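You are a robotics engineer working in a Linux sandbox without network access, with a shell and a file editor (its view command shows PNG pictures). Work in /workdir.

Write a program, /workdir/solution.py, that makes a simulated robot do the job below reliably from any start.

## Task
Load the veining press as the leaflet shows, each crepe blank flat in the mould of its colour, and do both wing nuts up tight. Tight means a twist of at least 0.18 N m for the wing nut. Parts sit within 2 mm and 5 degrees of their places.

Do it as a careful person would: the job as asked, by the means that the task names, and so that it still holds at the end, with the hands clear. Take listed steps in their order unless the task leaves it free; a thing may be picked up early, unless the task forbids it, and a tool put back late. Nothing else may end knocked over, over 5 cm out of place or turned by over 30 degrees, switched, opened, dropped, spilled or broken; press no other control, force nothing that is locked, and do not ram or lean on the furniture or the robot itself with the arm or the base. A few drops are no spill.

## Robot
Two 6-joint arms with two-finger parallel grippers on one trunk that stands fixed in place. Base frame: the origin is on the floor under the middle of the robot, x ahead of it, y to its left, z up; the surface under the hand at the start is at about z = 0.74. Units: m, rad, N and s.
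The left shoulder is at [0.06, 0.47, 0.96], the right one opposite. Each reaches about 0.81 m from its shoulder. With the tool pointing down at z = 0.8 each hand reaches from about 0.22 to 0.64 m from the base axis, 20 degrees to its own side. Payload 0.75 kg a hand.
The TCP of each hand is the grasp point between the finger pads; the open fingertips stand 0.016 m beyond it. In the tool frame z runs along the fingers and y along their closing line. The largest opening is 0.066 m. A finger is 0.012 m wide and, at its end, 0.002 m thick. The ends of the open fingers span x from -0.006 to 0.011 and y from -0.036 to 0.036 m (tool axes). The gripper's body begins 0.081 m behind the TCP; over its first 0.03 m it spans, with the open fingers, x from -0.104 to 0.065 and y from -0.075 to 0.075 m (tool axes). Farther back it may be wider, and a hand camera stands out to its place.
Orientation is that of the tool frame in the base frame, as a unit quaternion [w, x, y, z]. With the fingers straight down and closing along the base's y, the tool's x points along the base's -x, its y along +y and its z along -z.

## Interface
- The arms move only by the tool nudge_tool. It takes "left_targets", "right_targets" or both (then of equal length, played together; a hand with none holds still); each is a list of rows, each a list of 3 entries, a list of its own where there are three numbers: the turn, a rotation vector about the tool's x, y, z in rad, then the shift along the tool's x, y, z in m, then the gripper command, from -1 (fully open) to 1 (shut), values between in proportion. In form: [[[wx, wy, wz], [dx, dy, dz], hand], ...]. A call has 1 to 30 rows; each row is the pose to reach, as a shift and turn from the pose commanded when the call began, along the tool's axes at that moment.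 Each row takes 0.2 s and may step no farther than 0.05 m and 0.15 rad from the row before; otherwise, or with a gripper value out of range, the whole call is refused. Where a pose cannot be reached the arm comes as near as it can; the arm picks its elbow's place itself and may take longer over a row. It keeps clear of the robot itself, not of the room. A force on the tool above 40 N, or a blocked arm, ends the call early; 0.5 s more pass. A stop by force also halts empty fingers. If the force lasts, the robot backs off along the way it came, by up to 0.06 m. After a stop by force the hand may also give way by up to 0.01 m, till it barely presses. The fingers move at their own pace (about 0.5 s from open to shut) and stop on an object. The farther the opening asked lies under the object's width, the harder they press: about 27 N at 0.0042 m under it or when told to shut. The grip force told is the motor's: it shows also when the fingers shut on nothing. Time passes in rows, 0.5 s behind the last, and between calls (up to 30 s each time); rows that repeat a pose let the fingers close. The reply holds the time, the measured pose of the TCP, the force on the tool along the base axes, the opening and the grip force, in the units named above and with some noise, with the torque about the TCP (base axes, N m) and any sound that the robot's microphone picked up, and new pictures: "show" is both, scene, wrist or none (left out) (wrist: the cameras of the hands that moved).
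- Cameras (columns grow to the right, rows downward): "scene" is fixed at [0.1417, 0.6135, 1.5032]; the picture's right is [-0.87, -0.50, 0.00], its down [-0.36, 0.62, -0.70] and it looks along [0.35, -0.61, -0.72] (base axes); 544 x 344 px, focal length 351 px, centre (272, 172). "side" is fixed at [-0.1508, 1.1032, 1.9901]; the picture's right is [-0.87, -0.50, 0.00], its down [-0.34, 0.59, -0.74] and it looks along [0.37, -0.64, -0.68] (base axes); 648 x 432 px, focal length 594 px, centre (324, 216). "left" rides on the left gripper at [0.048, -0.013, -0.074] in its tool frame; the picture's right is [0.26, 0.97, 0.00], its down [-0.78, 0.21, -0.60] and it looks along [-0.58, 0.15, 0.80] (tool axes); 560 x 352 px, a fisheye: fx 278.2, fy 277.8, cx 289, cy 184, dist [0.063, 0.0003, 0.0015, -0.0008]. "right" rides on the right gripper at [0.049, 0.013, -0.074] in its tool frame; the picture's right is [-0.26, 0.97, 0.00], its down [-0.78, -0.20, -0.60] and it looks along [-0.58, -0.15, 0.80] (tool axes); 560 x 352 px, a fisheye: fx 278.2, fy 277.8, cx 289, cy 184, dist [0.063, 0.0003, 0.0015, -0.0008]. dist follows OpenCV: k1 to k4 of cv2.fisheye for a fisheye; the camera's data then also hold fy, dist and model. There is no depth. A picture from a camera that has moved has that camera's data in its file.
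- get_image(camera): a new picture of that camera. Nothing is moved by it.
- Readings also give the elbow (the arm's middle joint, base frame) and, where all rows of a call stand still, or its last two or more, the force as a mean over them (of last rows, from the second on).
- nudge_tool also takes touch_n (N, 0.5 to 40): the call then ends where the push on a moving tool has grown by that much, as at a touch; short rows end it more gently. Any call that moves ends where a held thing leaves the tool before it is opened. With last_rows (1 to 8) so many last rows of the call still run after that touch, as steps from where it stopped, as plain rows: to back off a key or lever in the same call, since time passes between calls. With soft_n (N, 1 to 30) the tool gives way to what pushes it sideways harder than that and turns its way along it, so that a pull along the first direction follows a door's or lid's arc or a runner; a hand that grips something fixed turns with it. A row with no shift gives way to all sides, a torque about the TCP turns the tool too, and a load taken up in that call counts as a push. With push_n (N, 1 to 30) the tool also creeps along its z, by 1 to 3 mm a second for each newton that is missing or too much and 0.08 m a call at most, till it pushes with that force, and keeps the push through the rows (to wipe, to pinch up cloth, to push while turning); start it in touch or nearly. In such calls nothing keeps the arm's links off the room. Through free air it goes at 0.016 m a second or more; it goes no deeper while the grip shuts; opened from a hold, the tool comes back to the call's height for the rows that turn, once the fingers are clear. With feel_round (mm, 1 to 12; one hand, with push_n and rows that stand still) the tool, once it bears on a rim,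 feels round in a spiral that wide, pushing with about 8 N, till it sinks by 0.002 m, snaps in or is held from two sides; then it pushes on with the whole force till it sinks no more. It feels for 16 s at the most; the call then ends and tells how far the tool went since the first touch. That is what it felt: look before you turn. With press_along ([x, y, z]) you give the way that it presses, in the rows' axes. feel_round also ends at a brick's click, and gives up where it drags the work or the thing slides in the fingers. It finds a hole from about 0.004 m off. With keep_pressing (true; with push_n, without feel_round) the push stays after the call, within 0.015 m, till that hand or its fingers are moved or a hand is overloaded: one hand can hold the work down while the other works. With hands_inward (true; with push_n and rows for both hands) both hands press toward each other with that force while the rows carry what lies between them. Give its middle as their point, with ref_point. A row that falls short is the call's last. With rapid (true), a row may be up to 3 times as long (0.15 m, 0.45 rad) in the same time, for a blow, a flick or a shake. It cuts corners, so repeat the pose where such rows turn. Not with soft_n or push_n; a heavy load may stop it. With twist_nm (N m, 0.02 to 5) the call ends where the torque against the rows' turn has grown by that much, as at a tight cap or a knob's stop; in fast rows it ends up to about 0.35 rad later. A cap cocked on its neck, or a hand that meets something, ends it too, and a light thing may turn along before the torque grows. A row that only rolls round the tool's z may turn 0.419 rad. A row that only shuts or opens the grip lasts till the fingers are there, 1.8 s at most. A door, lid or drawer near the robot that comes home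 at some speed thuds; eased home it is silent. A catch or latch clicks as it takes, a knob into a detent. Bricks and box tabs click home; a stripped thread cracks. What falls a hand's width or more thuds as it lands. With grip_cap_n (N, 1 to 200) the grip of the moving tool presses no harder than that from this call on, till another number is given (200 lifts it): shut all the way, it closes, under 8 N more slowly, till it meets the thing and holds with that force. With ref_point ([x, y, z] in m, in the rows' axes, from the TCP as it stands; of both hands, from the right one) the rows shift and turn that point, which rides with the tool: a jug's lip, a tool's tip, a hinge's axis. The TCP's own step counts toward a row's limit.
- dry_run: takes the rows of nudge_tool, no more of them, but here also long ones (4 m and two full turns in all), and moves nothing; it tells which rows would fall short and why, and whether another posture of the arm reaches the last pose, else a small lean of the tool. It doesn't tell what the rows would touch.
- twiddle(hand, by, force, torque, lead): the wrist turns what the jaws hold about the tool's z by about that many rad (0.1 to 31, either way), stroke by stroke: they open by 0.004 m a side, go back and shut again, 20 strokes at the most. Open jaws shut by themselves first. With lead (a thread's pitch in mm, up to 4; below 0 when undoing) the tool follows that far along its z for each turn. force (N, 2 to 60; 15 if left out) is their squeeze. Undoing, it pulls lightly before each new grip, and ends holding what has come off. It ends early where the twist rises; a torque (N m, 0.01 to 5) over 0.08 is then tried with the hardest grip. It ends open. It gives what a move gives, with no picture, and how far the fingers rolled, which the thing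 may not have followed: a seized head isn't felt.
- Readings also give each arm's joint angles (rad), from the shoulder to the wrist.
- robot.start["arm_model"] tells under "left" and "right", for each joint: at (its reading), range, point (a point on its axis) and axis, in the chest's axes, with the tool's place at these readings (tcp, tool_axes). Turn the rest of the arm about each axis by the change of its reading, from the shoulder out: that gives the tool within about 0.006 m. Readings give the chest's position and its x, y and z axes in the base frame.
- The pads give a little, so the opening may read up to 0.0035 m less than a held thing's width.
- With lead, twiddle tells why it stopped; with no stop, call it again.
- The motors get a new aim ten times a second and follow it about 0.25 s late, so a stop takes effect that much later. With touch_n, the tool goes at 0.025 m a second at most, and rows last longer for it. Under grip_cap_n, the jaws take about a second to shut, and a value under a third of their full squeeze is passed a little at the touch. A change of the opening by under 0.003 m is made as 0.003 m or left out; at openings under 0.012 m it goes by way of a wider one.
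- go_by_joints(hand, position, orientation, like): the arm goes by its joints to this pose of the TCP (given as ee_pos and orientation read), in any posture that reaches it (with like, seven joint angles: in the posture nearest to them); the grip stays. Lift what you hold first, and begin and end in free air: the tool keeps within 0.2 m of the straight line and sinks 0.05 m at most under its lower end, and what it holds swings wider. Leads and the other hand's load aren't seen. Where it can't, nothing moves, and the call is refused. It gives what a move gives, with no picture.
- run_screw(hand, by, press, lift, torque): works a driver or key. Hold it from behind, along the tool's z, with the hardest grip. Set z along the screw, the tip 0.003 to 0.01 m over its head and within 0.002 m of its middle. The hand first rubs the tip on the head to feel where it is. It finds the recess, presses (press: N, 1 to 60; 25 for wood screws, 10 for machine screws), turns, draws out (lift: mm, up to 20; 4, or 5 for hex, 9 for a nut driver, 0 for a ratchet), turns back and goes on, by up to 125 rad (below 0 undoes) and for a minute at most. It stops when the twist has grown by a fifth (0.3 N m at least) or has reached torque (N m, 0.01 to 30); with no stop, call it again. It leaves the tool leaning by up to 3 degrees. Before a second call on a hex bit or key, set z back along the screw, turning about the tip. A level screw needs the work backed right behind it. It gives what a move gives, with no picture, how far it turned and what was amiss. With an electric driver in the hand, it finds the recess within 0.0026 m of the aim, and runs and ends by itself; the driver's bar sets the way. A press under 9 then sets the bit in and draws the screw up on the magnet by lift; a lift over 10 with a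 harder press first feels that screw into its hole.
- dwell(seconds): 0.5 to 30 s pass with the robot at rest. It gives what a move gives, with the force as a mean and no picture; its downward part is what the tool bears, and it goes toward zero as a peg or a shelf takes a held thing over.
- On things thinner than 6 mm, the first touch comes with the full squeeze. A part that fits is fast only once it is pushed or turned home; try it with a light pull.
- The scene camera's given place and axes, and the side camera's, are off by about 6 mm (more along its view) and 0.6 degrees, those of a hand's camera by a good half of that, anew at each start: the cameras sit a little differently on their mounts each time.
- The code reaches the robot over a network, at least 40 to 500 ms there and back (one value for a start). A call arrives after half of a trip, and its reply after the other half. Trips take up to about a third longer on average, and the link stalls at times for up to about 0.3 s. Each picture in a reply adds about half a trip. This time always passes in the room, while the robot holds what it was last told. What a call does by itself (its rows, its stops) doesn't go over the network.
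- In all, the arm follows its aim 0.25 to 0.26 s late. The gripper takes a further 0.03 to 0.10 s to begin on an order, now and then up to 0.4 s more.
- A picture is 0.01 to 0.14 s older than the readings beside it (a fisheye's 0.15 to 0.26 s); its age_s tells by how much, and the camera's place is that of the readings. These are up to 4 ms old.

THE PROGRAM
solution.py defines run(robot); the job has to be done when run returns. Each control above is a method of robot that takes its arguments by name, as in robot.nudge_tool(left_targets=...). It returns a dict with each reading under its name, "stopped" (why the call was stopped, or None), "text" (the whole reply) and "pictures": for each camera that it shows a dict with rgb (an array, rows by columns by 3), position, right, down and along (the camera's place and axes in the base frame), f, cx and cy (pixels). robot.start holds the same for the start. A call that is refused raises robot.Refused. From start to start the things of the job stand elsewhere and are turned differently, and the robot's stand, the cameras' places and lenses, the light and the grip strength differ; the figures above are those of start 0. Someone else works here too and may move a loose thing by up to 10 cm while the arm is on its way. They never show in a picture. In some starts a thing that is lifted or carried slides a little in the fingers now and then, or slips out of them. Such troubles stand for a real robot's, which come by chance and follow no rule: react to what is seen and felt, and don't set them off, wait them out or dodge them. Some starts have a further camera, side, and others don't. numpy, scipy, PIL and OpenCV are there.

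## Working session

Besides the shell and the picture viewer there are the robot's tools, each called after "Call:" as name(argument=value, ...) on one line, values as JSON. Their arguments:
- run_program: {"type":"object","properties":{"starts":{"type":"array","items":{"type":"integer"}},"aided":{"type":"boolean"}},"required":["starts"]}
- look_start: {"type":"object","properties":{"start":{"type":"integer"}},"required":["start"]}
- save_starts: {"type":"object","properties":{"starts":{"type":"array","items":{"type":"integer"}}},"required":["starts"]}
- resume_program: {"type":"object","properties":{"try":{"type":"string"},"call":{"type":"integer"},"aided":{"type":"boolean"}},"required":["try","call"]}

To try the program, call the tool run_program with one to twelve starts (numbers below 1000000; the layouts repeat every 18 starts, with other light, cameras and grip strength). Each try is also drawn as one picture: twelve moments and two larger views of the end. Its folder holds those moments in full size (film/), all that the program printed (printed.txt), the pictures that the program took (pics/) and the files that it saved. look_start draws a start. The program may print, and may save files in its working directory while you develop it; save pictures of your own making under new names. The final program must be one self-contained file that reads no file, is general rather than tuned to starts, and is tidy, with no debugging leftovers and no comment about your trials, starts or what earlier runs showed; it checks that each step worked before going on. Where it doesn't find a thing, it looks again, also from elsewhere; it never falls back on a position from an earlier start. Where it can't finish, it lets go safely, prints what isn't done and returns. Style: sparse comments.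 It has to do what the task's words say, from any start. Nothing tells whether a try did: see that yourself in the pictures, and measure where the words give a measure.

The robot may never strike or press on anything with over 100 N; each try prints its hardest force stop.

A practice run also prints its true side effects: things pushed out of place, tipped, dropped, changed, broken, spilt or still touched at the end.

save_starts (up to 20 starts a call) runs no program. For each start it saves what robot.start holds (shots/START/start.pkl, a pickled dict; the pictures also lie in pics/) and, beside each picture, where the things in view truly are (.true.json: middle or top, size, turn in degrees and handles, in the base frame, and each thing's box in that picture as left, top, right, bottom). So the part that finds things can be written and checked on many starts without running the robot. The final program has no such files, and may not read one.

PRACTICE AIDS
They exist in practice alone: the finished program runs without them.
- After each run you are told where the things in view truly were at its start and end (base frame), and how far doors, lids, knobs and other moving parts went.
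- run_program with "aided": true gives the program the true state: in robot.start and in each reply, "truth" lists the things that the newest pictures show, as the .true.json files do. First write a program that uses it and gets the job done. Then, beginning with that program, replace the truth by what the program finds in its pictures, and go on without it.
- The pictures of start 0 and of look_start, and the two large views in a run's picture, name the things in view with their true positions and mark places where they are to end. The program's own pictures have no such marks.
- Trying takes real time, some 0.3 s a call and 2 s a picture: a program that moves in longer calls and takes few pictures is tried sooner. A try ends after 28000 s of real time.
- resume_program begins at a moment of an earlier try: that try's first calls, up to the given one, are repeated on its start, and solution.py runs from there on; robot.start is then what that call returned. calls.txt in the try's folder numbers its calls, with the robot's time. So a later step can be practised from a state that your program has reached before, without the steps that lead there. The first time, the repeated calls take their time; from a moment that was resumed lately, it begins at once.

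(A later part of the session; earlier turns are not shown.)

```bash
cd /workdir; cat src/p4_nut.py src/p5_bench.py
```

```text
# ---------------------------------------------------------------- wing nuts

HUB_RADIUS, HUB_HEIGHT, BORE_RADIUS, WING_THICKNESS = 0.008, 0.012, 0.004, 0.003
WING = np.array([[7, 3.2], [14.3, 6.3], [19.4, 14.7], [18.4, 21], [12.4, 21], [7, 11.3]]) * 1e-3


class Prism:
    """A convex outline drawn out from one height to another, placed by a pose."""

    def __init__(self, outline, low, high, pose):
        sides = unit(np.roll(outline, -1, 0) - outline)
        normals = np.r_[np.c_[sides[:, 1], -sides[:, 0], 0 * sides[:, 0]], [-Z, Z]]
        count = len(outline)
        self.limits = np.r_[(normals[:count, :2] * outline).sum(1), -low, high]
        edges, faces = [], []
        for k in range(count):
            for start, end, pair in ((np.r_[outline[k - 1], low], np.r_[outline[k], low], ((k - 1) % count, count)),
                                     (np.r_[outline[k - 1], high], np.r_[outline[k], high], ((k - 1) % count, count + 1)),
                                     (np.r_[outline[k], low], np.r_[outline[k], high], ((k - 1) % count, k))):
                steps = max(int(np.linalg.norm(end - start) / 0.001), 1)
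                for part in (np.arange(steps) + 0.5) / steps:
                    edges.append(np.r_[apply(pose, start + part * (end - start)), pose[:3, :3] @ unit(end - start)])
                    faces.append(pair)
        self.edges, self.faces = np.array(edges), np.array(faces)
        self.normals = normals @ pose[:3, :3].T
        self.limits += self.normals @ pose[:3, 3]

    def silhouette(self, eye):
        facing = self.normals @ eye > self.limits
        return self.edges[facing[self.faces[:, 0]] != facing[self.faces[:, 1]]]

    def crossed(self, eye, points):
        """How far along the lines of sight they enter the prism, as a share of the way to the points; inf if not."""
        rates = (points - eye) @ self.normals.T + 1e-12
        shares = (self.limits + 0.0002 - self.normals @ eye) / rates
        enter, leave = np.where(rates < 0, shares, -np.inf).max(1), np.where(rates > 0, shares, np.inf).min(1)
        return np.where(enter < leave, enter, np.inf)


class Nut:
    """A wing nut. Its frame lies in the middle of its seat, with x along the wings."""
    name, colour, period = "wing nut", "brass", np.pi
    length, width, height = 0.039, 2 * HUB_RADIUS, 0.021
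    holes, middle = np.zeros((1, 3)), np.array([0, 0, 0.009])

    def __init__(self):
        wings = [flat(0, 0, 0, yaw) @ frame(axes=turn(np.pi / 2 * X)) for yaw in (0, np.pi)]
        self.parts = [Prism(circle(HUB_RADIUS, count=32), 0, HUB_HEIGHT, np.eye(4))]
        self.parts += [Prism(WING, -WING_THICKNESS / 2, WING_THICKNESS / 2, pose) for pose in wings]
        self.lumps = [part.edges[:, :3] for part in self.parts]
        self.hull = np.vstack([lump[::4] for lump in self.lumps])
        inner = [apply(pose, np.c_[WING.mean(0) + share * (WING - WING.mean(0)), np.zeros(6)]) for pose in wings for share in (0.4, 0.8)]
        self.face = np.vstack(inner + [np.c_[circle(0.0068, count=8), np.full(8, z)] for z in (0.001, HUB_HEIGHT - 0.001)])

    def edges(self, eye):
        """The outline as seen from a point, and the rim of the bore."""
        found = []
        for part in self.parts:
            edges = part.silhouette(eye)
            free = np.all([np.isinf(other.crossed(eye, edges[:, :3])) for other in self.parts if other is not part], 0)
            found.append(edges[free])
        if abs(unit(eye - self.middle)[2]) > 0.4:
            bore = rim(circle(BORE_RADIUS), HUB_HEIGHT * (eye[2] > 0))
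            found.append(bore[np.all([wing.crossed(eye, bore[:, :3]) > 1 for wing in self.parts[1:]], 0)])
        return np.vstack(found)


NUTS = [Nut() for _ in STUDS]
NUT = NUTS[0]


@functools.lru_cache(4)
def brassiness(view):
    return np.maximum(view.likeness("brass"), view.likeness("gleam") * (view.tones[..., 2] > 0.05))


def off_brass(view):
    """For each pixel, how far it is from any that may show brass."""
    possible = (brassiness(view) > 0.3) | (view.clear < 0.5) | view.glaring
    return cv2.distanceTransform((~possible).astype(np.uint8), cv2.DIST_L2, 3)


def brass_spots(views, height):
    """Points about at a height where the views agree on a patch of brass of a nut's size, the most certain first."""
    rays = []
    for view in views:
        mask = ((brassiness(view) > 0.6) & (view.clear > 0.5)).astype(np.uint8)
        mask = cv2.morphologyEx(mask, cv2.MORPH_OPEN, np.ones((3, 3), np.uint8))
        mask = cv2.morphologyEx(mask, cv2.MORPH_CLOSE, np.ones((7, 7), np.uint8))
        _, labels, stats, centres = cv2.connectedComponentsWithStats(mask)
        depth = cv2.distanceTransform(mask, cv2.DIST_L2, 3)
        for k in range(1, len(centres)):
            eye, sight = view.place()[:3, 3], view.sight(centres[k])
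            scale, patch = (height - eye[2]) / min(sight[2], -0.3) / view.focal[0], labels == k
            sized = max(stats[k, 2:4]) * scale < 0.06 and depth[patch].max() * scale > 0.0035 and stats[k, 4] * scale ** 2 > 1e-4
            redness, yellowness, _ = view.tones[patch].T
            if sight[2] < -0.3 and sized and -0.31 < np.median(redness) < 0.02 and np.percentile(yellowness, 80) > 0.55:
                rays.append((eye, sight))
    spots = []
    while rays:
        eyes, sights = np.array(rays).transpose(1, 0, 2)
        points = eyes + sights * ((height - eyes[:, 2]) / sights[:, 2])[:, None]
        gaps = np.linalg.norm(np.cross(points[:, None] - eyes, sights), axis=2)
        best = np.argmax(np.maximum(0.015 - gaps, 0).sum(1))
        near = gaps[best] < 0.015
        across = np.eye(3) - sights[near, :, None] * sights[near, None]
        spot = np.linalg.solve(across.sum(0) + 0.05 * np.eye(3), np.einsum("kij,kj->i", across, eyes[near]) + 0.05 * points[best])
        if near.sum() > max(0.5 * sum(view.sees(spot) for view in views), min(len(views) - 1, 1)) and spot[0] < 0.75:
            spots.append(spot)
        rays = [ray for ray, gap in zip(rays, gaps[best]) if gap > 0.022]
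    return spots


def overlap(pose, view):
    """How well a nut's silhouette and the brass about it agree in a view."""
    brass = (brassiness(view) > 0.5) * view.clear
    drawn = np.zeros(brass.shape, np.uint8)
    for lump in NUT.lumps:
        cv2.fillConvexPoly(drawn, cv2.convexHull(np.round(16 * view.project(apply(pose, lump))).astype(np.int32)), 1, shift=4)
    inner, around = cv2.erode(drawn, np.ones((3, 3), np.uint8)) * view.clear, (cv2.dilate(drawn, np.ones((21, 21), np.uint8)) - drawn)
    return (inner * np.maximum(brass, view.glaring)).sum() / max(inner.sum() + (around * brass).sum(), 100)


def best_nut(views, guesses, freedom, count):
    """Fits those of some poses that lie best on the brass in the views. Returns the best fit's merit and pose."""
    maps, eyes = [off_brass(view) for view in views], [inverse(view.place()) for view in views]

    def strays(points):
        return np.concatenate([sample(m, v.pixels(apply(e, points))) for m, v, e in zip(maps, views, eyes)], -1)

    best = (0, None)
    misfit = (np.minimum(strays(np.array([apply(guess, NUT.face) for guess in guesses])), 10) ** 2).mean(1)
    for k in np.argsort(misfit)[:count]:
        spread, axes = freedom(guesses[k])
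        change = least_squares(lambda x: strays(apply(nudged(guesses[k], x, axes), NUT.hull)), np.zeros(6), spread, 2, 6)
        pose, matched, seen = fit(NUT, nudged(guesses[k], change, axes), views, spread, (5, 3, 2, 1.5, 1.5), axes)
        merit = (matched + np.mean([overlap(pose, view) for view in views])) / 2
        if merit > best[0] and seen > 0.5:
            best = merit, pose
    return best


def upright_nut(views, rough, radius, yaws, rise):
    """The pose of an upright nut within a radius of a rough one and about so much higher or lower; None if there is none."""
    steps = np.linspace(-radius, radius, 15)
    guesses = [rough @ flat(x, y, 0, yaw) for x, y, yaw in itertools.product(steps, steps, yaws)]
    merit, pose = best_nut(views, guesses, lambda _: (np.array([0.005, 0.005, rise, 1e-5, 1e-5, 0.2]), np.eye(3)), 10)
    return pose if merit > 0.55 else None


def nut_freedom(pose):
    """How a nut at rest may be off a pose: the spread and its axes."""
    lying = abs(pose[2, 2]) < 0.05
    axes = turn(np.arctan2(pose[1, 2], pose[0, 2]) * Z)
    return np.array([0.005, 0.005, 0.0003, 0.1 if lying else 1e-4, 1e-4, 0.2]), axes


RESTING = [np.eye(3), turn(2.13 * X)] + [turn(np.pi / 2 * X) @ turn(roll * Z) for roll in (-0.32, 0, 0.32)]


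def nut_pose(views, spot):
    """The pose of the nut that several views show about at a point; None if there is none."""
    sight = sum(unit(view.place()[:3, 3] - spot) for view in views)

    def at(height, axes):
        return frame(spot + sight * (height - spot[2]) / sight[2] - axes @ NUT.middle, axes)

    resting = [at(floor - ((NUT.hull - NUT.middle) @ axes[2]).min(), turn(yaw * Z) @ axes)
               for floor in (TABLE, BOARD_TOP) for axes in RESTING for yaw in np.arange(32) * np.pi / 16]
    merit, pose = best_nut(views, resting, nut_freedom, 14)
    if merit < 0.82:
        tumbled = [at(spot[2], axes) for axes in Rotation.random(1500, random_state=0).as_matrix()]
        other_merit, other = best_nut(views, tumbled, lambda _: (TUMBLED, np.eye(3)), 14)
        if other_merit - 0.05 > merit:
            merit, pose = other_merit - 0.05, other
    return pose if merit > 0.62 else None

# ---------------------------------------------------------------- getting about

def hand_points(opening):
    """Points on the outside of the hand, in the tool frame."""
    points = [(x, side * (opening / 2 + y), FINGERTIP - back)
              for back in np.r_[0:0.03:0.005, 0.03:0.1:0.012] for side in (1, -1)
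              for x in np.linspace(-0.006 - 0.1 * back, 0.006 + 0.2 * back, 3) for y in (0, 0.002 + 0.41 * back)]
    body = np.mgrid[-0.104:0.065:13j, -0.075:0.075:11j, -0.081:-0.081:1j].reshape(3, -1).T
    sides = [rim(rectangle(0.169, 0.15) - [0.0195, 0], z, 0.025)[:, :3] for z in (-0.11, -0.14)]
    camera = [(0.048 + 0.78 * up, y, -0.074 + 0.6 * up) for up in (-0.016, 0, 0.016) for y in np.linspace(-0.03, 0.03, 7)]
    return np.vstack([points, body, camera, *sides])


def block(pose, length, width, height):
    return inverse(pose), np.array([length / 2, width / 2, height])


def block_of(shape, pose):
    level = flat(*pose[:3, 3], yaw_of(pose))
    points = apply(inverse(level) @ pose, shape.hull)
    low, high = points.min(0), points.max(0)
    return block(level @ frame((low + high) * [0.5, 0.5, 0]), *(high - low)[:2], high[2])


FIXTURES = ([block(flat(0, 0, TABLE, 0), 0.37, 2.0, 0.105)] + [block(flat(0.06, y, TABLE, 0), 0.2, 0.2, 0.3) for y in (0.47, -0.47)]
            + [block(flat(0.5, y, TABLE, 0), 1.0, 0.2, 1.0) for y in (0.78, -0.78)])
CLUTTER = [block(flat(0.6, y, TABLE, 0), 0.36, 0.3, 0.09) for y in (0.62, -0.62)]
RACK_SIDE, BOARD_SIDE, MIDDLE = np.array([[0.53, 0.3, TABLE + 0.026], [0.58, -0.28, TABLE], [0.55, 0.0, TABLE]])
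LEAFLET_FOOT, LEAFLET_NORMAL = np.array([0.74, 0, TABLE]), unit(np.array([-0.81, 0, 0.58]))


def distances(points, blocks):
    """For each point, how far it is from the nearest block; less than zero inside one."""
    frames, sizes = map(np.array, zip(*blocks))
    local = points @ frames[:, :3, :3].transpose(0, 2, 1) + frames[:, None, :3, 3]
    local[..., :2] = abs(local[..., :2])
    beyond = local - sizes[:, None]
    return (np.linalg.norm(np.maximum(beyond, 0), axis=2) + np.minimum(beyond.max(2), 0)).min(0)


def clearance(points, blocks):
    """The least distance from some blocks, the leaflet and the table."""
    return min((points[:, 2] - TABLE).min(), ((points - LEAFLET_FOOT) @ LEAFLET_NORMAL).min(), distances(points, blocks).min())


class Bench:
    """The two arms and what is known about the things on the table."""

    def __init__(self, robot):
        self.arms = self.left, self.right = Arm(robot, "left"), Arm(robot, "right")
        self.parked = set()
        self.press = self.board = self.rack = None
        self.loose = {}
        self.stack, self.top, self.bare, self.washered = BASE, None, [0, 1], []
        self.random = np.random.default_rng(0)

    def blocks(self, without=None):
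        blocks = list(FIXTURES)
        if self.press is not None and without is not PRESS:
            blocks += [block(self.press, 0.2, 0.09, BASE), block(self.press, 0.176, 0.052, self.stack)]
            blocks += [block(self.press @ frame(stud), *((0.012, 0.012, STUD_HEIGHT) if k in self.bare else (0.04, 0.04, 0.109)))
                       for k, stud in enumerate(STUDS)]
        if self.board is not None and without is not BOARD:
            blocks.append(block(self.board, BOARD.length, BOARD.width, BOARD.height))
            blocks += [block(self.board @ frame((x, y, 0)), *size) for x, y, *size in BOARD_FITTINGS]
        if self.rack is not None:
            blocks += [block(self.rack @ frame((x, y, 0)), *size) for x, y, *size in RACK_PARTS]
        return blocks + [block_of(shape, pose) for shape, pose in self.loose.items() if shape is not without]

    def outside(self, arm):
        points = hand_points(max(arm.opening, arm.width))
        return points if arm.held is None else np.vstack([points, apply(arm.held[1], arm.held[0].hull)])

    def take_turn(self, arm):
        """Gets the other arm out of the way."""
        other = self.left if arm is self.right else self.right
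        if other not in self.parked:
            self.park(other)
        self.parked.discard(arm)

    def park(self, arm):
        self.move(arm, frame((0.33, 0.41 * arm.sign, 1.0), pointing(0)))
        self.parked.add(arm)

    def travel(self, arm, pose):
        self.take_turn(arm)
        self.move(arm, pose)

    def move(self, arm, pose):
        """Goes to a pose, no higher over things than needed."""
        points, blocks, start = self.outside(arm), self.blocks(), arm.target
        margin = min(0.02, *(clearance(apply(end, points), blocks) - 0.002 for end in (start, pose)))
        for height in min(start[2, 3], pose[2, 3]) + np.arange(0, 0.26, 0.02):
            first, second = (self.raised(arm, end, height) for end in (start, pose))
            across = list(np.linspace(arm.joints(first), arm.joints(second), 25))
            if all(clearance(apply(arm.placed(q), points), blocks) > margin for q in across):
                break
        if not arm.run_through(arm.between(start, first) + across + arm.between(second, pose)):
            arm.resync()
            raise Trouble(f"the {arm.side} arm was stopped on its way")

    @staticmethod
    def raised(arm, pose, height):
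        pose = shifted(pose, max(height - pose[2, 3], 0) * Z)
        wrist = pose[:3, 3] - HAND * pose[:3, 2] - apply(arm.mount(arm.errors), arm.shoulder)
        spare = np.sqrt(max(STRETCH ** 2 - wrist[2] ** 2, 0)) / np.hypot(*wrist[:2])
        return shifted(pose, min(spare - 1, 0) * wrist * [1, 1, 0])

    # ------------------------------------------------------------ looking

    def viewpoints(self, arm, points, ranges, lean=0.3, count=60):
        """Random poses from which the hand camera has the points in sight, the best first."""
        if arm.view is None:
            self.snap(arm)
        middle, blocks, outside = points.mean(0), CLUTTER + self.blocks(), self.outside(arm)
        radial = np.arctan2(*(middle - arm.shoulder)[1::-1])
        camera, found = arm.seat @ twist(arm.errors[CAMERA]), []
        for _ in range(40 * count):
            yaw, pitch, slope, ahead, aside = self.random.uniform(-1, 1, 5)
            axes = pointing(radial + 2.2 * yaw, lean * pitch, lean * slope)
            wide = 0.25 if arm.held is None else 0.9
            sight = unit(np.array([-0.35 - 0.35 * ahead, wide * aside + 0.08 * arm.sign, 1]))
            pose = frame(middle - axes @ (camera[:3, 3] + self.random.uniform(*ranges) * sight), axes)
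            if not arm.reaches(pose, 0.04):
                continue
            share = np.mean(sample(arm.view.clear, arm.view.pixels(apply(inverse(pose @ camera), points))) > 0.99)
            hand = apply(pose, outside)
            if share > 0.6 and hand[:, 2].min() > TABLE + 0.055 and clearance(hand, blocks) > 0.02:
                lines = points[::len(points) // 12 + 1] + np.arange(0.008, 0.05, 0.008)[:, None, None] * -(axes @ sight)
                hidden = (distances(lines.reshape(-1, 3), blocks[:len(blocks) - len(self.loose)]) < 0).reshape(len(lines), -1).any(0)
                found.append((share - hidden.mean(), pose))
                if len(found) == count:
                    break
        return sorted(found, key=lambda item: -item[0])

    def peer(self, arm, pose):
        self.travel(arm, pose)
        return self.snap(arm)

    @staticmethod
    def snap(arm, closely=False):
        """Takes a picture, and from it how a held thing sits in the fingers."""
        view = arm.look()
        if arm.held is not None:
            shape, seat = arm.held
            pose = held_pose(shape, view, seat) if arm.opening > arm.pinched - 0.004 else None
            if pose is not None:
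                arm.held = shape, inverse(view.hand()) @ pose
            elif closely or arm.opening < arm.pinched - 0.004:
                raise Trouble(f"the {shape.name} is not in the fingers as it was")
            for part in shape.lumps:
                view.paint(apply(view.hand() @ arm.held[1], part), 0)
        return view

    def views_of(self, arm, points, ranges, count=2):
        """Pictures of some points from different sides, with little travel."""
        middle, views = points.mean(0), []
        for lean in (0.3, 0.6, 0.9):
            options = self.viewpoints(arm, points, ranges, lean)
            if len(options) > 15:
                break
        for _ in range(count if options else 0):
            def merit(option):
                share, pose = option
                sight = unit((pose @ arm.seat)[:3, 3] - middle)
                apart_by = min([np.linalg.norm(sight - unit(v.place()[:3, 3] - middle)) for v in views] + [0.7])
                return 2 * share + 1.5 * apart_by + 0.5 * sight[2] - 0.1 * abs(arm.joints(pose) - arm.goal).max()
            views.append(self.peer(arm, max(options, key=merit)[1]))
        return views

    def close_views(self, arm, shape, pose, count=2):
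        size = max(shape.length, shape.width)
        return self.views_of(arm, apply(pose, shape.rims[::5, :3]), (0.12 + 0.3 * size, 0.15 + 0.6 * size), count)

    def nut_views(self, arm, middle):
        return self.views_of(arm, middle + np.c_[circle(0.02, count=11), np.full(11, -0.004)], (0.12, 0.17), 3)

    def measure(self, arm, shape, pose, spread=FREE):
        """The pose of a thing, from near by; None if it isn't about there."""
        if shape not in NUTS:
            return pose_in(shape, self.close_views(arm, shape, pose), pose, spread)
        middle = apply(pose, NUT.middle)
        views = self.nut_views(arm, middle)
        for spot in sorted(brass_spots(views, middle[2]), key=lambda spot: np.linalg.norm(spot - middle)):
            pose = nut_pose(views, spot) if np.linalg.norm(spot - middle) < 0.035 else None
            if pose is not None:
                return pose
        return None

    def survey(self, arm, near):
        """Yields pictures of a place, then of all the table that the arm can see."""
        spots = [near[:2], near[:2]] + [(x, y * arm.sign) for x, y in ((0.55, 0.3), (0.58, 0.05), (0.35, 0.0), (0.33, 0.3), (0.55, 0.48))] * 2
        for x, y in spots:
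            patch = np.c_[circle(0.1, count=12) + [x, y], np.full(12, BOARD_TOP)]
            yield from self.views_of(arm, patch, (0.27, 0.36), 1)

    def sightings(self, shape, view, height, spread):
        """Yields rough poses of what may be a thing in a picture from farther off."""
        heights = [height]
        if spread is FREE:
            heights = [TABLE + 0.009] + [z for z in (height, TABLE + self.stack) if z > TABLE + 0.021]
        x, y, _ = apply(view.place(), (0, -0.05, 0.27))
        for z in heights:
            if shape in NUTS:
                poses = [frame(spot - NUT.middle) for spot in brass_spots([view], z + NUT.middle[2])]
            else:
                poses = detect(shape, view, np.array([x, y, z]), 0.25, spread)
            yield from (pose for pose in poses if z != TABLE + self.stack or apart(pose, self.press)[0] < 0.13)

    def mistaken(self, shape, pose, reach=0.015):
        """Whether a pose is off the work area, or that of the thing's twin."""
        others = [p for s, p in self.loose.items() if s.name == shape.name and s is not shape]
        if self.press is not None:
            taken = self.washered if shape in WASHERS else [k for k in (0, 1) if k not in self.bare] if shape in NUTS else []
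            others += [self.press @ frame(STUDS[k] + self.stack * Z) for k in taken]
        x, y, _ = pose[:3, 3]
        return not (0.17 < x < 0.76 and abs(y) < 0.6) or any(apart(pose, other)[0] < reach for other in others)

    def find(self, arm, shape, near, spread=FREE):
        """Looks for a thing where it was, then farther and farther away, and measures it."""
        tried = []
        for view in self.survey(arm, near):
            for guess in self.sightings(shape, view, near[2], spread):
                if not self.mistaken(shape, guess, 0.025) and sum(apart(guess, other)[0] < 0.02 for other in tried) < 2:
                    tried.append(guess)
                    pose = self.measure(arm, shape, guess, spread)
                    if pose is not None and not self.mistaken(shape, pose):
                        return pose
        raise NotFound(f"the {shape.name} was not found")

    def locate(self, arm, shape):
        """Measures a loose thing, after a search if it isn't where it was."""
        pose = self.measure(arm, shape, self.loose[shape]) if shape in self.loose else None
        if pose is None or self.mistaken(shape, pose):
            near = self.loose.pop(shape)[:3, 3] if shape in self.loose else RACK_SIDE if arm is self.left else BOARD_SIDE
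            pose = self.find(arm, shape, near)
        self.loose[shape] = pose
        return pose

    def calibrate(self, arm, shapes, near, count=11):
        """Views things that lie level at a known height from many postures. Returns their poses."""
        for view in self.survey(arm, near):
            things = [(shape, flat(*poses[0][:2, 3], near[2], yaw_of(poses[0]))) for shape in shapes
                      for poses in [detect(shape, view, near, 0.25, FREE)] if poses]
            if len(things) < len(shapes):
                continue
            points = np.vstack([apply(pose, shape.rims[::7, :3]) for shape, pose in things])
            size = np.linalg.norm(points - points.mean(0), axis=1).max()
            options = [pose for _, pose in self.viewpoints(arm, points, (0.08 + size, 0.19 + size), 0.5, 120)[:80]]
            joints = np.array([arm.joints(pose) for pose in options]) * [1, 1, 1, 1, 1, 0.5]
            chosen = [0]
            while len(chosen) < count:
                chosen.append(np.argmax(np.linalg.norm(joints[:, None] - joints[chosen], axis=2).min(1)))
            views = [self.peer(arm, options[k]) for k in sorted(chosen, key=lambda k: joints[k, 5])]
            poses = calibrate(arm, views, things)
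            if poses is not None:
                return poses
        raise Trouble(f"the {arm.side} camera could not be calibrated")
```

```bash
cd /workdir; cat src/p6_handling.py
```

```text
# ---------------------------------------------------------------- handling

WORK_SPOT = (0.31, -0.025)
SPARE_SPOTS = [(x, y) for y in (0.36, 0.29, 0.43, 0.22) for x in (0.3, 0.34, 0.27)]
OVER_STUDS = TABLE + STUD_HEIGHT + 0.03


def grasp_seat(yaw, pitch, slope, tip):
    """A thing's pose in the tool frame when the point between the fingertips is at tip, in the thing's frame."""
    axes = pointing(yaw, pitch, slope)
    return inverse(frame(np.asarray(tip) - FINGERTIP * axes[:, 2], axes))


def backed(pose, distance):
    return shifted(pose, -distance * pose[:3, 2])


def fingertips(opening):
    return np.array([(x, y * (opening / 2 + 0.001), FINGERTIP) for x in (-0.006, 0.006) for y in (1, -1)])


def on(shape, pose, other):
    """Whether something lies over a shape's top."""
    x, y, z = apply(inverse(pose), other[:3, 3])
    return abs(x) < shape.length / 2 and abs(y) < shape.width / 2 and z > shape.height - 0.004


class Handling(Bench):
    """Finding the press and moving things."""

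    def locate_top(self, arm):
        """Places the press by its uppermost part."""
        top, height = (self.top, self.stack - PLATE) if self.top else (PRESS, 0)
        rough = shifted(self.press, height * Z)
        found = self.measure(arm, top, rough, LEVEL)
        if found is None:
            found = self.find(arm, top, rough[:3, 3], LEVEL)
        self.press = like(shifted(found, -height * Z), self.press, PRESS)

    def locate_press(self, arm):
        """Measures the bare studs from near by, after a search if they aren't where they were."""
        studs = Studs(self.stack, STUDS[self.bare], len(self.washered) == 2)
        spread = LEVEL if len(self.bare) == 2 else LEVEL * [1, 1, 1, 1, 1, 1e-4]
        for attempt in range(4):
            if attempt:
                self.locate_top(arm)
            points = apply(self.press, studs.edges(np.ones(3))[::4, :3])
            views = self.views_of(arm, points, (0.12, 0.2))
            shifts = [(0, 0)] + [*circle(0.007, count=6), *circle(0.015, count=12)]
            fits = [fit(studs, self.press @ frame((x, y, 0)), views, spread, (10, 6, 4, 2, 1.5)) for x, y in shifts]
            pose, matched, seen = max(fits, key=lambda result: result[1] * (result[2] > 0.6))
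            if matched > 0.6 and seen > 0.6:
                self.press = pose
                return
        raise Trouble("the studs were not found")

    def strain(self, press):
        """How far a place of the press is from being in easy reach of both arms."""
        studs = np.linalg.norm((apply(press, STUDS) - self.right.shoulder)[:, :2], axis=1).max()
        return max(studs - 0.55, np.linalg.norm((press[:3, 3] - self.left.shoulder)[:2]) - 0.56)

    def plan_drag(self):
        """The arm, its grip on a stud and the press's way to a place near the robot, with the most room."""
        blocks, plans = self.blocks(PRESS), []
        hand = hand_points(0.03)
        for _ in range(2500):
            arm, stud = (self.left, self.right)[self.random.integers(2)], STUDS[self.random.choice(self.bare)]
            skew, pitch, swing, dx, dy = self.random.uniform(-1, 1, 5) * [0.5, 1.0, 0.8, 0.015, 0.02]
            middle = apply(self.press, stud + max(STUD_HEIGHT - 0.025, self.stack + 0.022) * Z)
            grasp = frame(middle, pointing(np.arctan2(*(middle - arm.shoulder)[1::-1]) + skew, abs(pitch)))
            end = flat(WORK_SPOT[0] + dx, WORK_SPOT[1] + dy, TABLE, yaw_of(self.press) + swing)
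            way = [blend(self.press, end, part) for part in np.linspace(0, 1, 9)]
            grasps = [pose @ inverse(self.press) @ grasp for pose in way]
            if all(arm.reaches(pose, 0.03) for pose in [shifted(grasp, 0.04 * Z), shifted(grasps[-1], 0.04 * Z)] + grasps):
                room = np.minimum([clearance(apply(pose, PRESS.hull) * [1, 1, 0] + (TABLE + 0.015) * Z, blocks) for pose in way], 0.02)
                cost = 0.5 * abs(pitch) + 0.3 * abs(swing) + 0.3 * abs(skew) + 40 * self.strain(end) - 100 * np.mean(room) - 100 * min(room)
                if all(clearance(apply(pose, hand), blocks) > 0.01 for pose in grasps):
                    plans.append((cost, (arm, inverse(self.press) @ grasp, end)))
        if not plans:
            raise Trouble("the press can't be reached")
        return cheapest_first(plans)[0]

    def drag(self, arm, way, opening):
        """Pinches a post at the first of some poses and takes it through the others. Returns the motion made."""
        arm.grip(opening)
        self.travel(arm, self.raised(arm, way[0], way[0][2, 3] + 0.045))
        arm.line(way[0])
        arm.settle(way[0], 0.002)
        arm.grip(0)
        start = arm.pose
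        if arm.opening > 0.003:
            arm.run_through([arm.joints(pose) for pose in way], 0.008)
            arm.settle(way[-1], 0.004, tries=2)
        motion = arm.pose @ inverse(start)
        arm.grip(opening)
        arm.line(self.raised(arm, arm.pose, arm.pose[2, 3] + 0.045))
        arm.grip(WIDEST)
        return motion

    def drag_press(self, allowed=0.025):
        """Slides the press by a stud, unless both arms reach it with ease."""
        for _ in range(4):
            if self.strain(self.press) < allowed or not self.bare:
                return
            arm, grasp, end = self.plan_drag()
            planned = self.press
            self.locate_press(arm)
            if apart(planned, self.press)[0] < 0.012:
                way = [blend(self.press, end, part) @ grasp for part in np.linspace(0, 1, 30)]
                moved = self.drag(arm, way, 0.04) @ self.press
                self.press = flat(*moved[:2, 3], TABLE, yaw_of(moved))
                self.locate_top(arm)
        if self.strain(self.press) > 0.03:
            raise Trouble("the press would not come near")

    def locate_board(self):
        """Measures the blank board; what lies on it is taken to have gone along."""
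        before, pose = self.board, self.measure(self.right, BOARD, self.board, LEVEL)
        if pose is None:
            pose = self.find(self.right, BOARD, before[:3, 3], LEVEL)
        self.carry_along(like(pose, before, BOARD))

    def carry_along(self, board):
        for shape, pose in self.loose.items():
            if on(BOARD, self.board, pose):
                self.loose[shape] = board @ inverse(self.board) @ pose
        self.board = board

    def drag_board(self, shift):
        """Slides the blank board by an empty peg."""
        arm, hand, options = self.right, hand_points(0.024), []
        for (k, peg), yaw, pitch in itertools.product(enumerate(PEGS), np.arange(-1.5, 1.6, 0.25), (0, 0.2, 0.4, 0.6)):
            grasp = backed(frame(apply(self.board, peg), pointing(yaw, pitch)), FINGERTIP - 0.003 * pitch)
            room = clearance(apply(grasp, hand) + 0.01 * Z, self.blocks(BOARD))
            if room > 0.002 and all(arm.reaches(pose, 0.03) for pose in (grasp, shifted(grasp, shift))):
                options.append((k + pitch + 0.1 * abs(yaw) - 100 * min(room, 0.012), grasp))
        if not options:
            raise Trouble("no peg of the blank board is free")
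        grasp = cheapest_first(options)[0]
        moved = self.drag(arm, [shifted(grasp, part * shift) for part in np.linspace(0, 1, 15)], 0.024)
        self.carry_along(shifted(self.board, (apply(moved, grasp[:3, 3]) - grasp[:3, 3]) * [1, 1, 0]))
        self.locate_board()

    def feasible(self, arm, grasp, opening, blocks):
        if not all(arm.reaches(pose, 0.03) for pose in (grasp, backed(grasp, 0.035), shifted(grasp, 0.02 * Z))):
            return False
        points = hand_points(opening)
        return (clearance(apply(grasp, points) + 0.003 * Z, blocks) > 0.0005
                and clearance(apply(grasp, points[points[:, 2] < -0.04]), blocks) > 0.008)

    def choose_seat(self, arm, shape, pose, seats, opening, goals=()):
        """The first of some grips that the arm can take, and with which it reaches one of the goals, if any."""
        hand, blocks = hand_points(opening), self.blocks(shape)
        for seat in seats:
            grasp = pose @ inverse(seat)
            if (all(arm.reaches(p, 0.03) for p in (grasp, backed(grasp, 0.035), shifted(grasp, 0.012 * Z)))
                    and clearance(apply(grasp, hand), blocks) > 0.0005
                    and (not goals or self.placing(arm, shape, seat, goals) is not None)):
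                return seat
        return None

    def release_pose(self, shape, seat, goal, floor):
        """The tool's pose that leaves a held thing at its goal, or as near over it as the fingertips can go."""
        grasp = goal @ inverse(seat)
        lowest = apply(grasp, fingertips(shape.width + 0.006))[:, 2].min()
        return shifted(grasp, max(floor + 0.0015 - lowest, 0) * Z)

    def placing(self, arm, shape, seat, goals):
        """The goal for a held thing that is the easiest to reach, from over the studs down."""
        hand, blocks, options = hand_points(shape.width + 0.006), self.blocks(), []
        for goal in goals:
            low = self.release_pose(shape, seat, goal, TABLE + self.stack)
            high = shifted(goal @ inverse(seat), (TABLE + STUD_HEIGHT + 0.012 - goal[2, 3]) * Z)
            if arm.reaches(low, 0.03) and arm.reaches(high, 0.03) and clearance(apply(low, hand), blocks) > 0:
                options.append((abs(arm.joints(low)[5]), goal))
        return cheapest_first(options)[0] if options else None

    def pick(self, arm, shape, pose, seat, opening, force, width=None):
        """Takes a thing from a measured pose and lifts it."""
        self.take_turn(arm)
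        arm.grip(opening)
        self.travel(arm, backed(pose @ inverse(seat), 0.035))
        view = self.snap(arm)
        spread, axes = np.array([0.003, 0.003, 0.001 if shape.length > 0.1 else 1e-5, 0.003, 0.003, 0.03]), np.eye(3)
        if shape in NUTS:
            spread, axes = nut_freedom(pose)
            spread[2] = 1e-5
        now, matched, _ = fit(shape, pose, [view], spread, (8, 5, 3, 2, 1.5), axes)
        if matched < 0.45 or (shape.colour not in SHINY and coloured(shape, now, view) < 0.5):
            raise Trouble(f"the {shape.name} is no longer where it was")
        grasp = now @ inverse(seat)
        arm.line(backed(grasp, 0.008))
        arm.settle(backed(grasp, 0.008), 0.0015)
        arm.line(grasp)
        arm.settle(grasp, 0.0012, tries=4, height=1)
        if clearance(apply(grasp, fingertips(opening)), self.blocks(shape)) < 0.001:
            arm.line(shifted(arm.pose, -0.0025 * Z), 0.003)
            force = min(force, 8) if shape.height < 0.005 else force
        arm.grip(0, force)
        arm.pinched = width or np.ptp(apply(seat, shape.hull)[:, 1])
        if arm.opening < arm.pinched - 0.004:
            self.release(arm, opening)
            raise Trouble(f"the fingers missed the {shape.name}")
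        del self.loose[shape]
        arm.held = shape, inverse(arm.pose) @ now
        arm.line(self.raised(arm, arm.pose, max(arm.pose[2, 3] + 0.03, OVER_STUDS * on(PRESS, self.press, now))))
        self.snap(arm, width is None)

    def thread(self, arm, place, sink):
        """Gets a held thing's holes so far over the studs, by light tries. Place is its goal in the press's frame."""
        shape = arm.held[0]
        for attempt in range(9):
            if attempt % 3 == 0:
                self.locate_press(arm)
                top = shifted(self.press @ place, (STUD_HEIGHT - place[2, 3]) * Z)
                self.travel(arm, shifted(top, 0.012 * Z) @ inverse(arm.held[1]))
                self.snap(arm, True)
            self.hover(arm, shifted(top, min(0.0003 * (attempt // 2), 0.001) * heading(2.4 * attempt) + 0.002 * Z))
            self.note(top, arm)
            arm.line(shifted(arm.pose, (top[2, 3] - sink - (arm.pose @ arm.held[1])[2, 3]) * Z), 0.003)
            self.snap(arm, True)
            self.note(top, arm)
            now = inverse(top) @ arm.pose @ arm.held[1]
            if apply(now, shape.holes)[:, 2].max() < -0.45 * sink and tilt_of(now) < 0.16:
                return
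            arm.line(shifted(arm.pose, (sink + 0.008) * Z))
            self.snap(arm, True)
        raise Trouble(f"the {shape.name} would not go over the studs")

    def hover(self, arm, goal, within=0.0004):
        """Brings a held thing to rest at a pose in free air, as exactly as the arm can."""
        pose = goal @ inverse(arm.held[1])
        arm.line(shifted(pose, 0.002 * Z))
        return arm.settle(pose, within, apply(arm.held[1], arm.held[0].holes), 12, 0.3)

    def note(self, top, arm):
        pass

    def release(self, arm, width):
        arm.grip(width)
        arm.held = None
        arm.line(self.raised(arm, backed(arm.target, 0.02), OVER_STUDS))
        arm.grip(WIDEST)

    def spare_spots(self, arm, room, without=None):
        blocks = self.blocks(without)
        spots = np.array([(x, y * arm.sign, TABLE) for x, y in SPARE_SPOTS])
        return spots[distances(spots, blocks) > room]

    def put_aside(self, arm):
        """Lays a held thing on a free part of the table."""
        (shape, seat), blocks, opening = arm.held, self.blocks(), min(arm.pinched + 0.012, WIDEST)
        goals = [flat(*spot, yaw) for spot in self.spare_spots(arm, 0.03) for yaw in np.arange(12) * np.pi / 6]
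        options = []
        for goal in goals:
            low, room = self.release_pose(shape, seat, goal, TABLE), distances(apply(goal, shape.hull), blocks).min()
            if room > 0.01 and self.feasible(arm, low, opening, blocks):
                options.append((0.01 * abs(arm.joints(low)[5]) - min(room, 0.04), (goal, low)))
        if not options:
            raise Trouble(f"there is no room to put the {shape.name} down")
        goal, low = cheapest_first(options)[0]
        self.travel(arm, shifted(low, 0.04 * Z))
        arm.line(low, 0.006)
        self.loose[shape] = goal
        self.release(arm, opening)

    def recover(self, arm):
        """Gets a hand empty and clear of things after something went wrong."""
        if arm.pressing:
            arm.push(0)
        if arm.held is not None and (arm.width > 0 or arm.opening < 0.0008):
            pose = arm.pose @ arm.held[1]
            self.loose[arm.held[0]], arm.held = flat(*pose[:2, 3], TABLE, yaw_of(pose)), None
        if arm.held is None and arm.width == 0:
            arm.grip(min(arm.opening + 0.014, WIDEST))
        arm.run_through(arm.between(arm.pose, self.raised(arm, arm.pose, OVER_STUDS + 0.02)))
        arm.resync()
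        if arm.held is not None:
            self.put_aside(arm)
        arm.grip(WIDEST)
```

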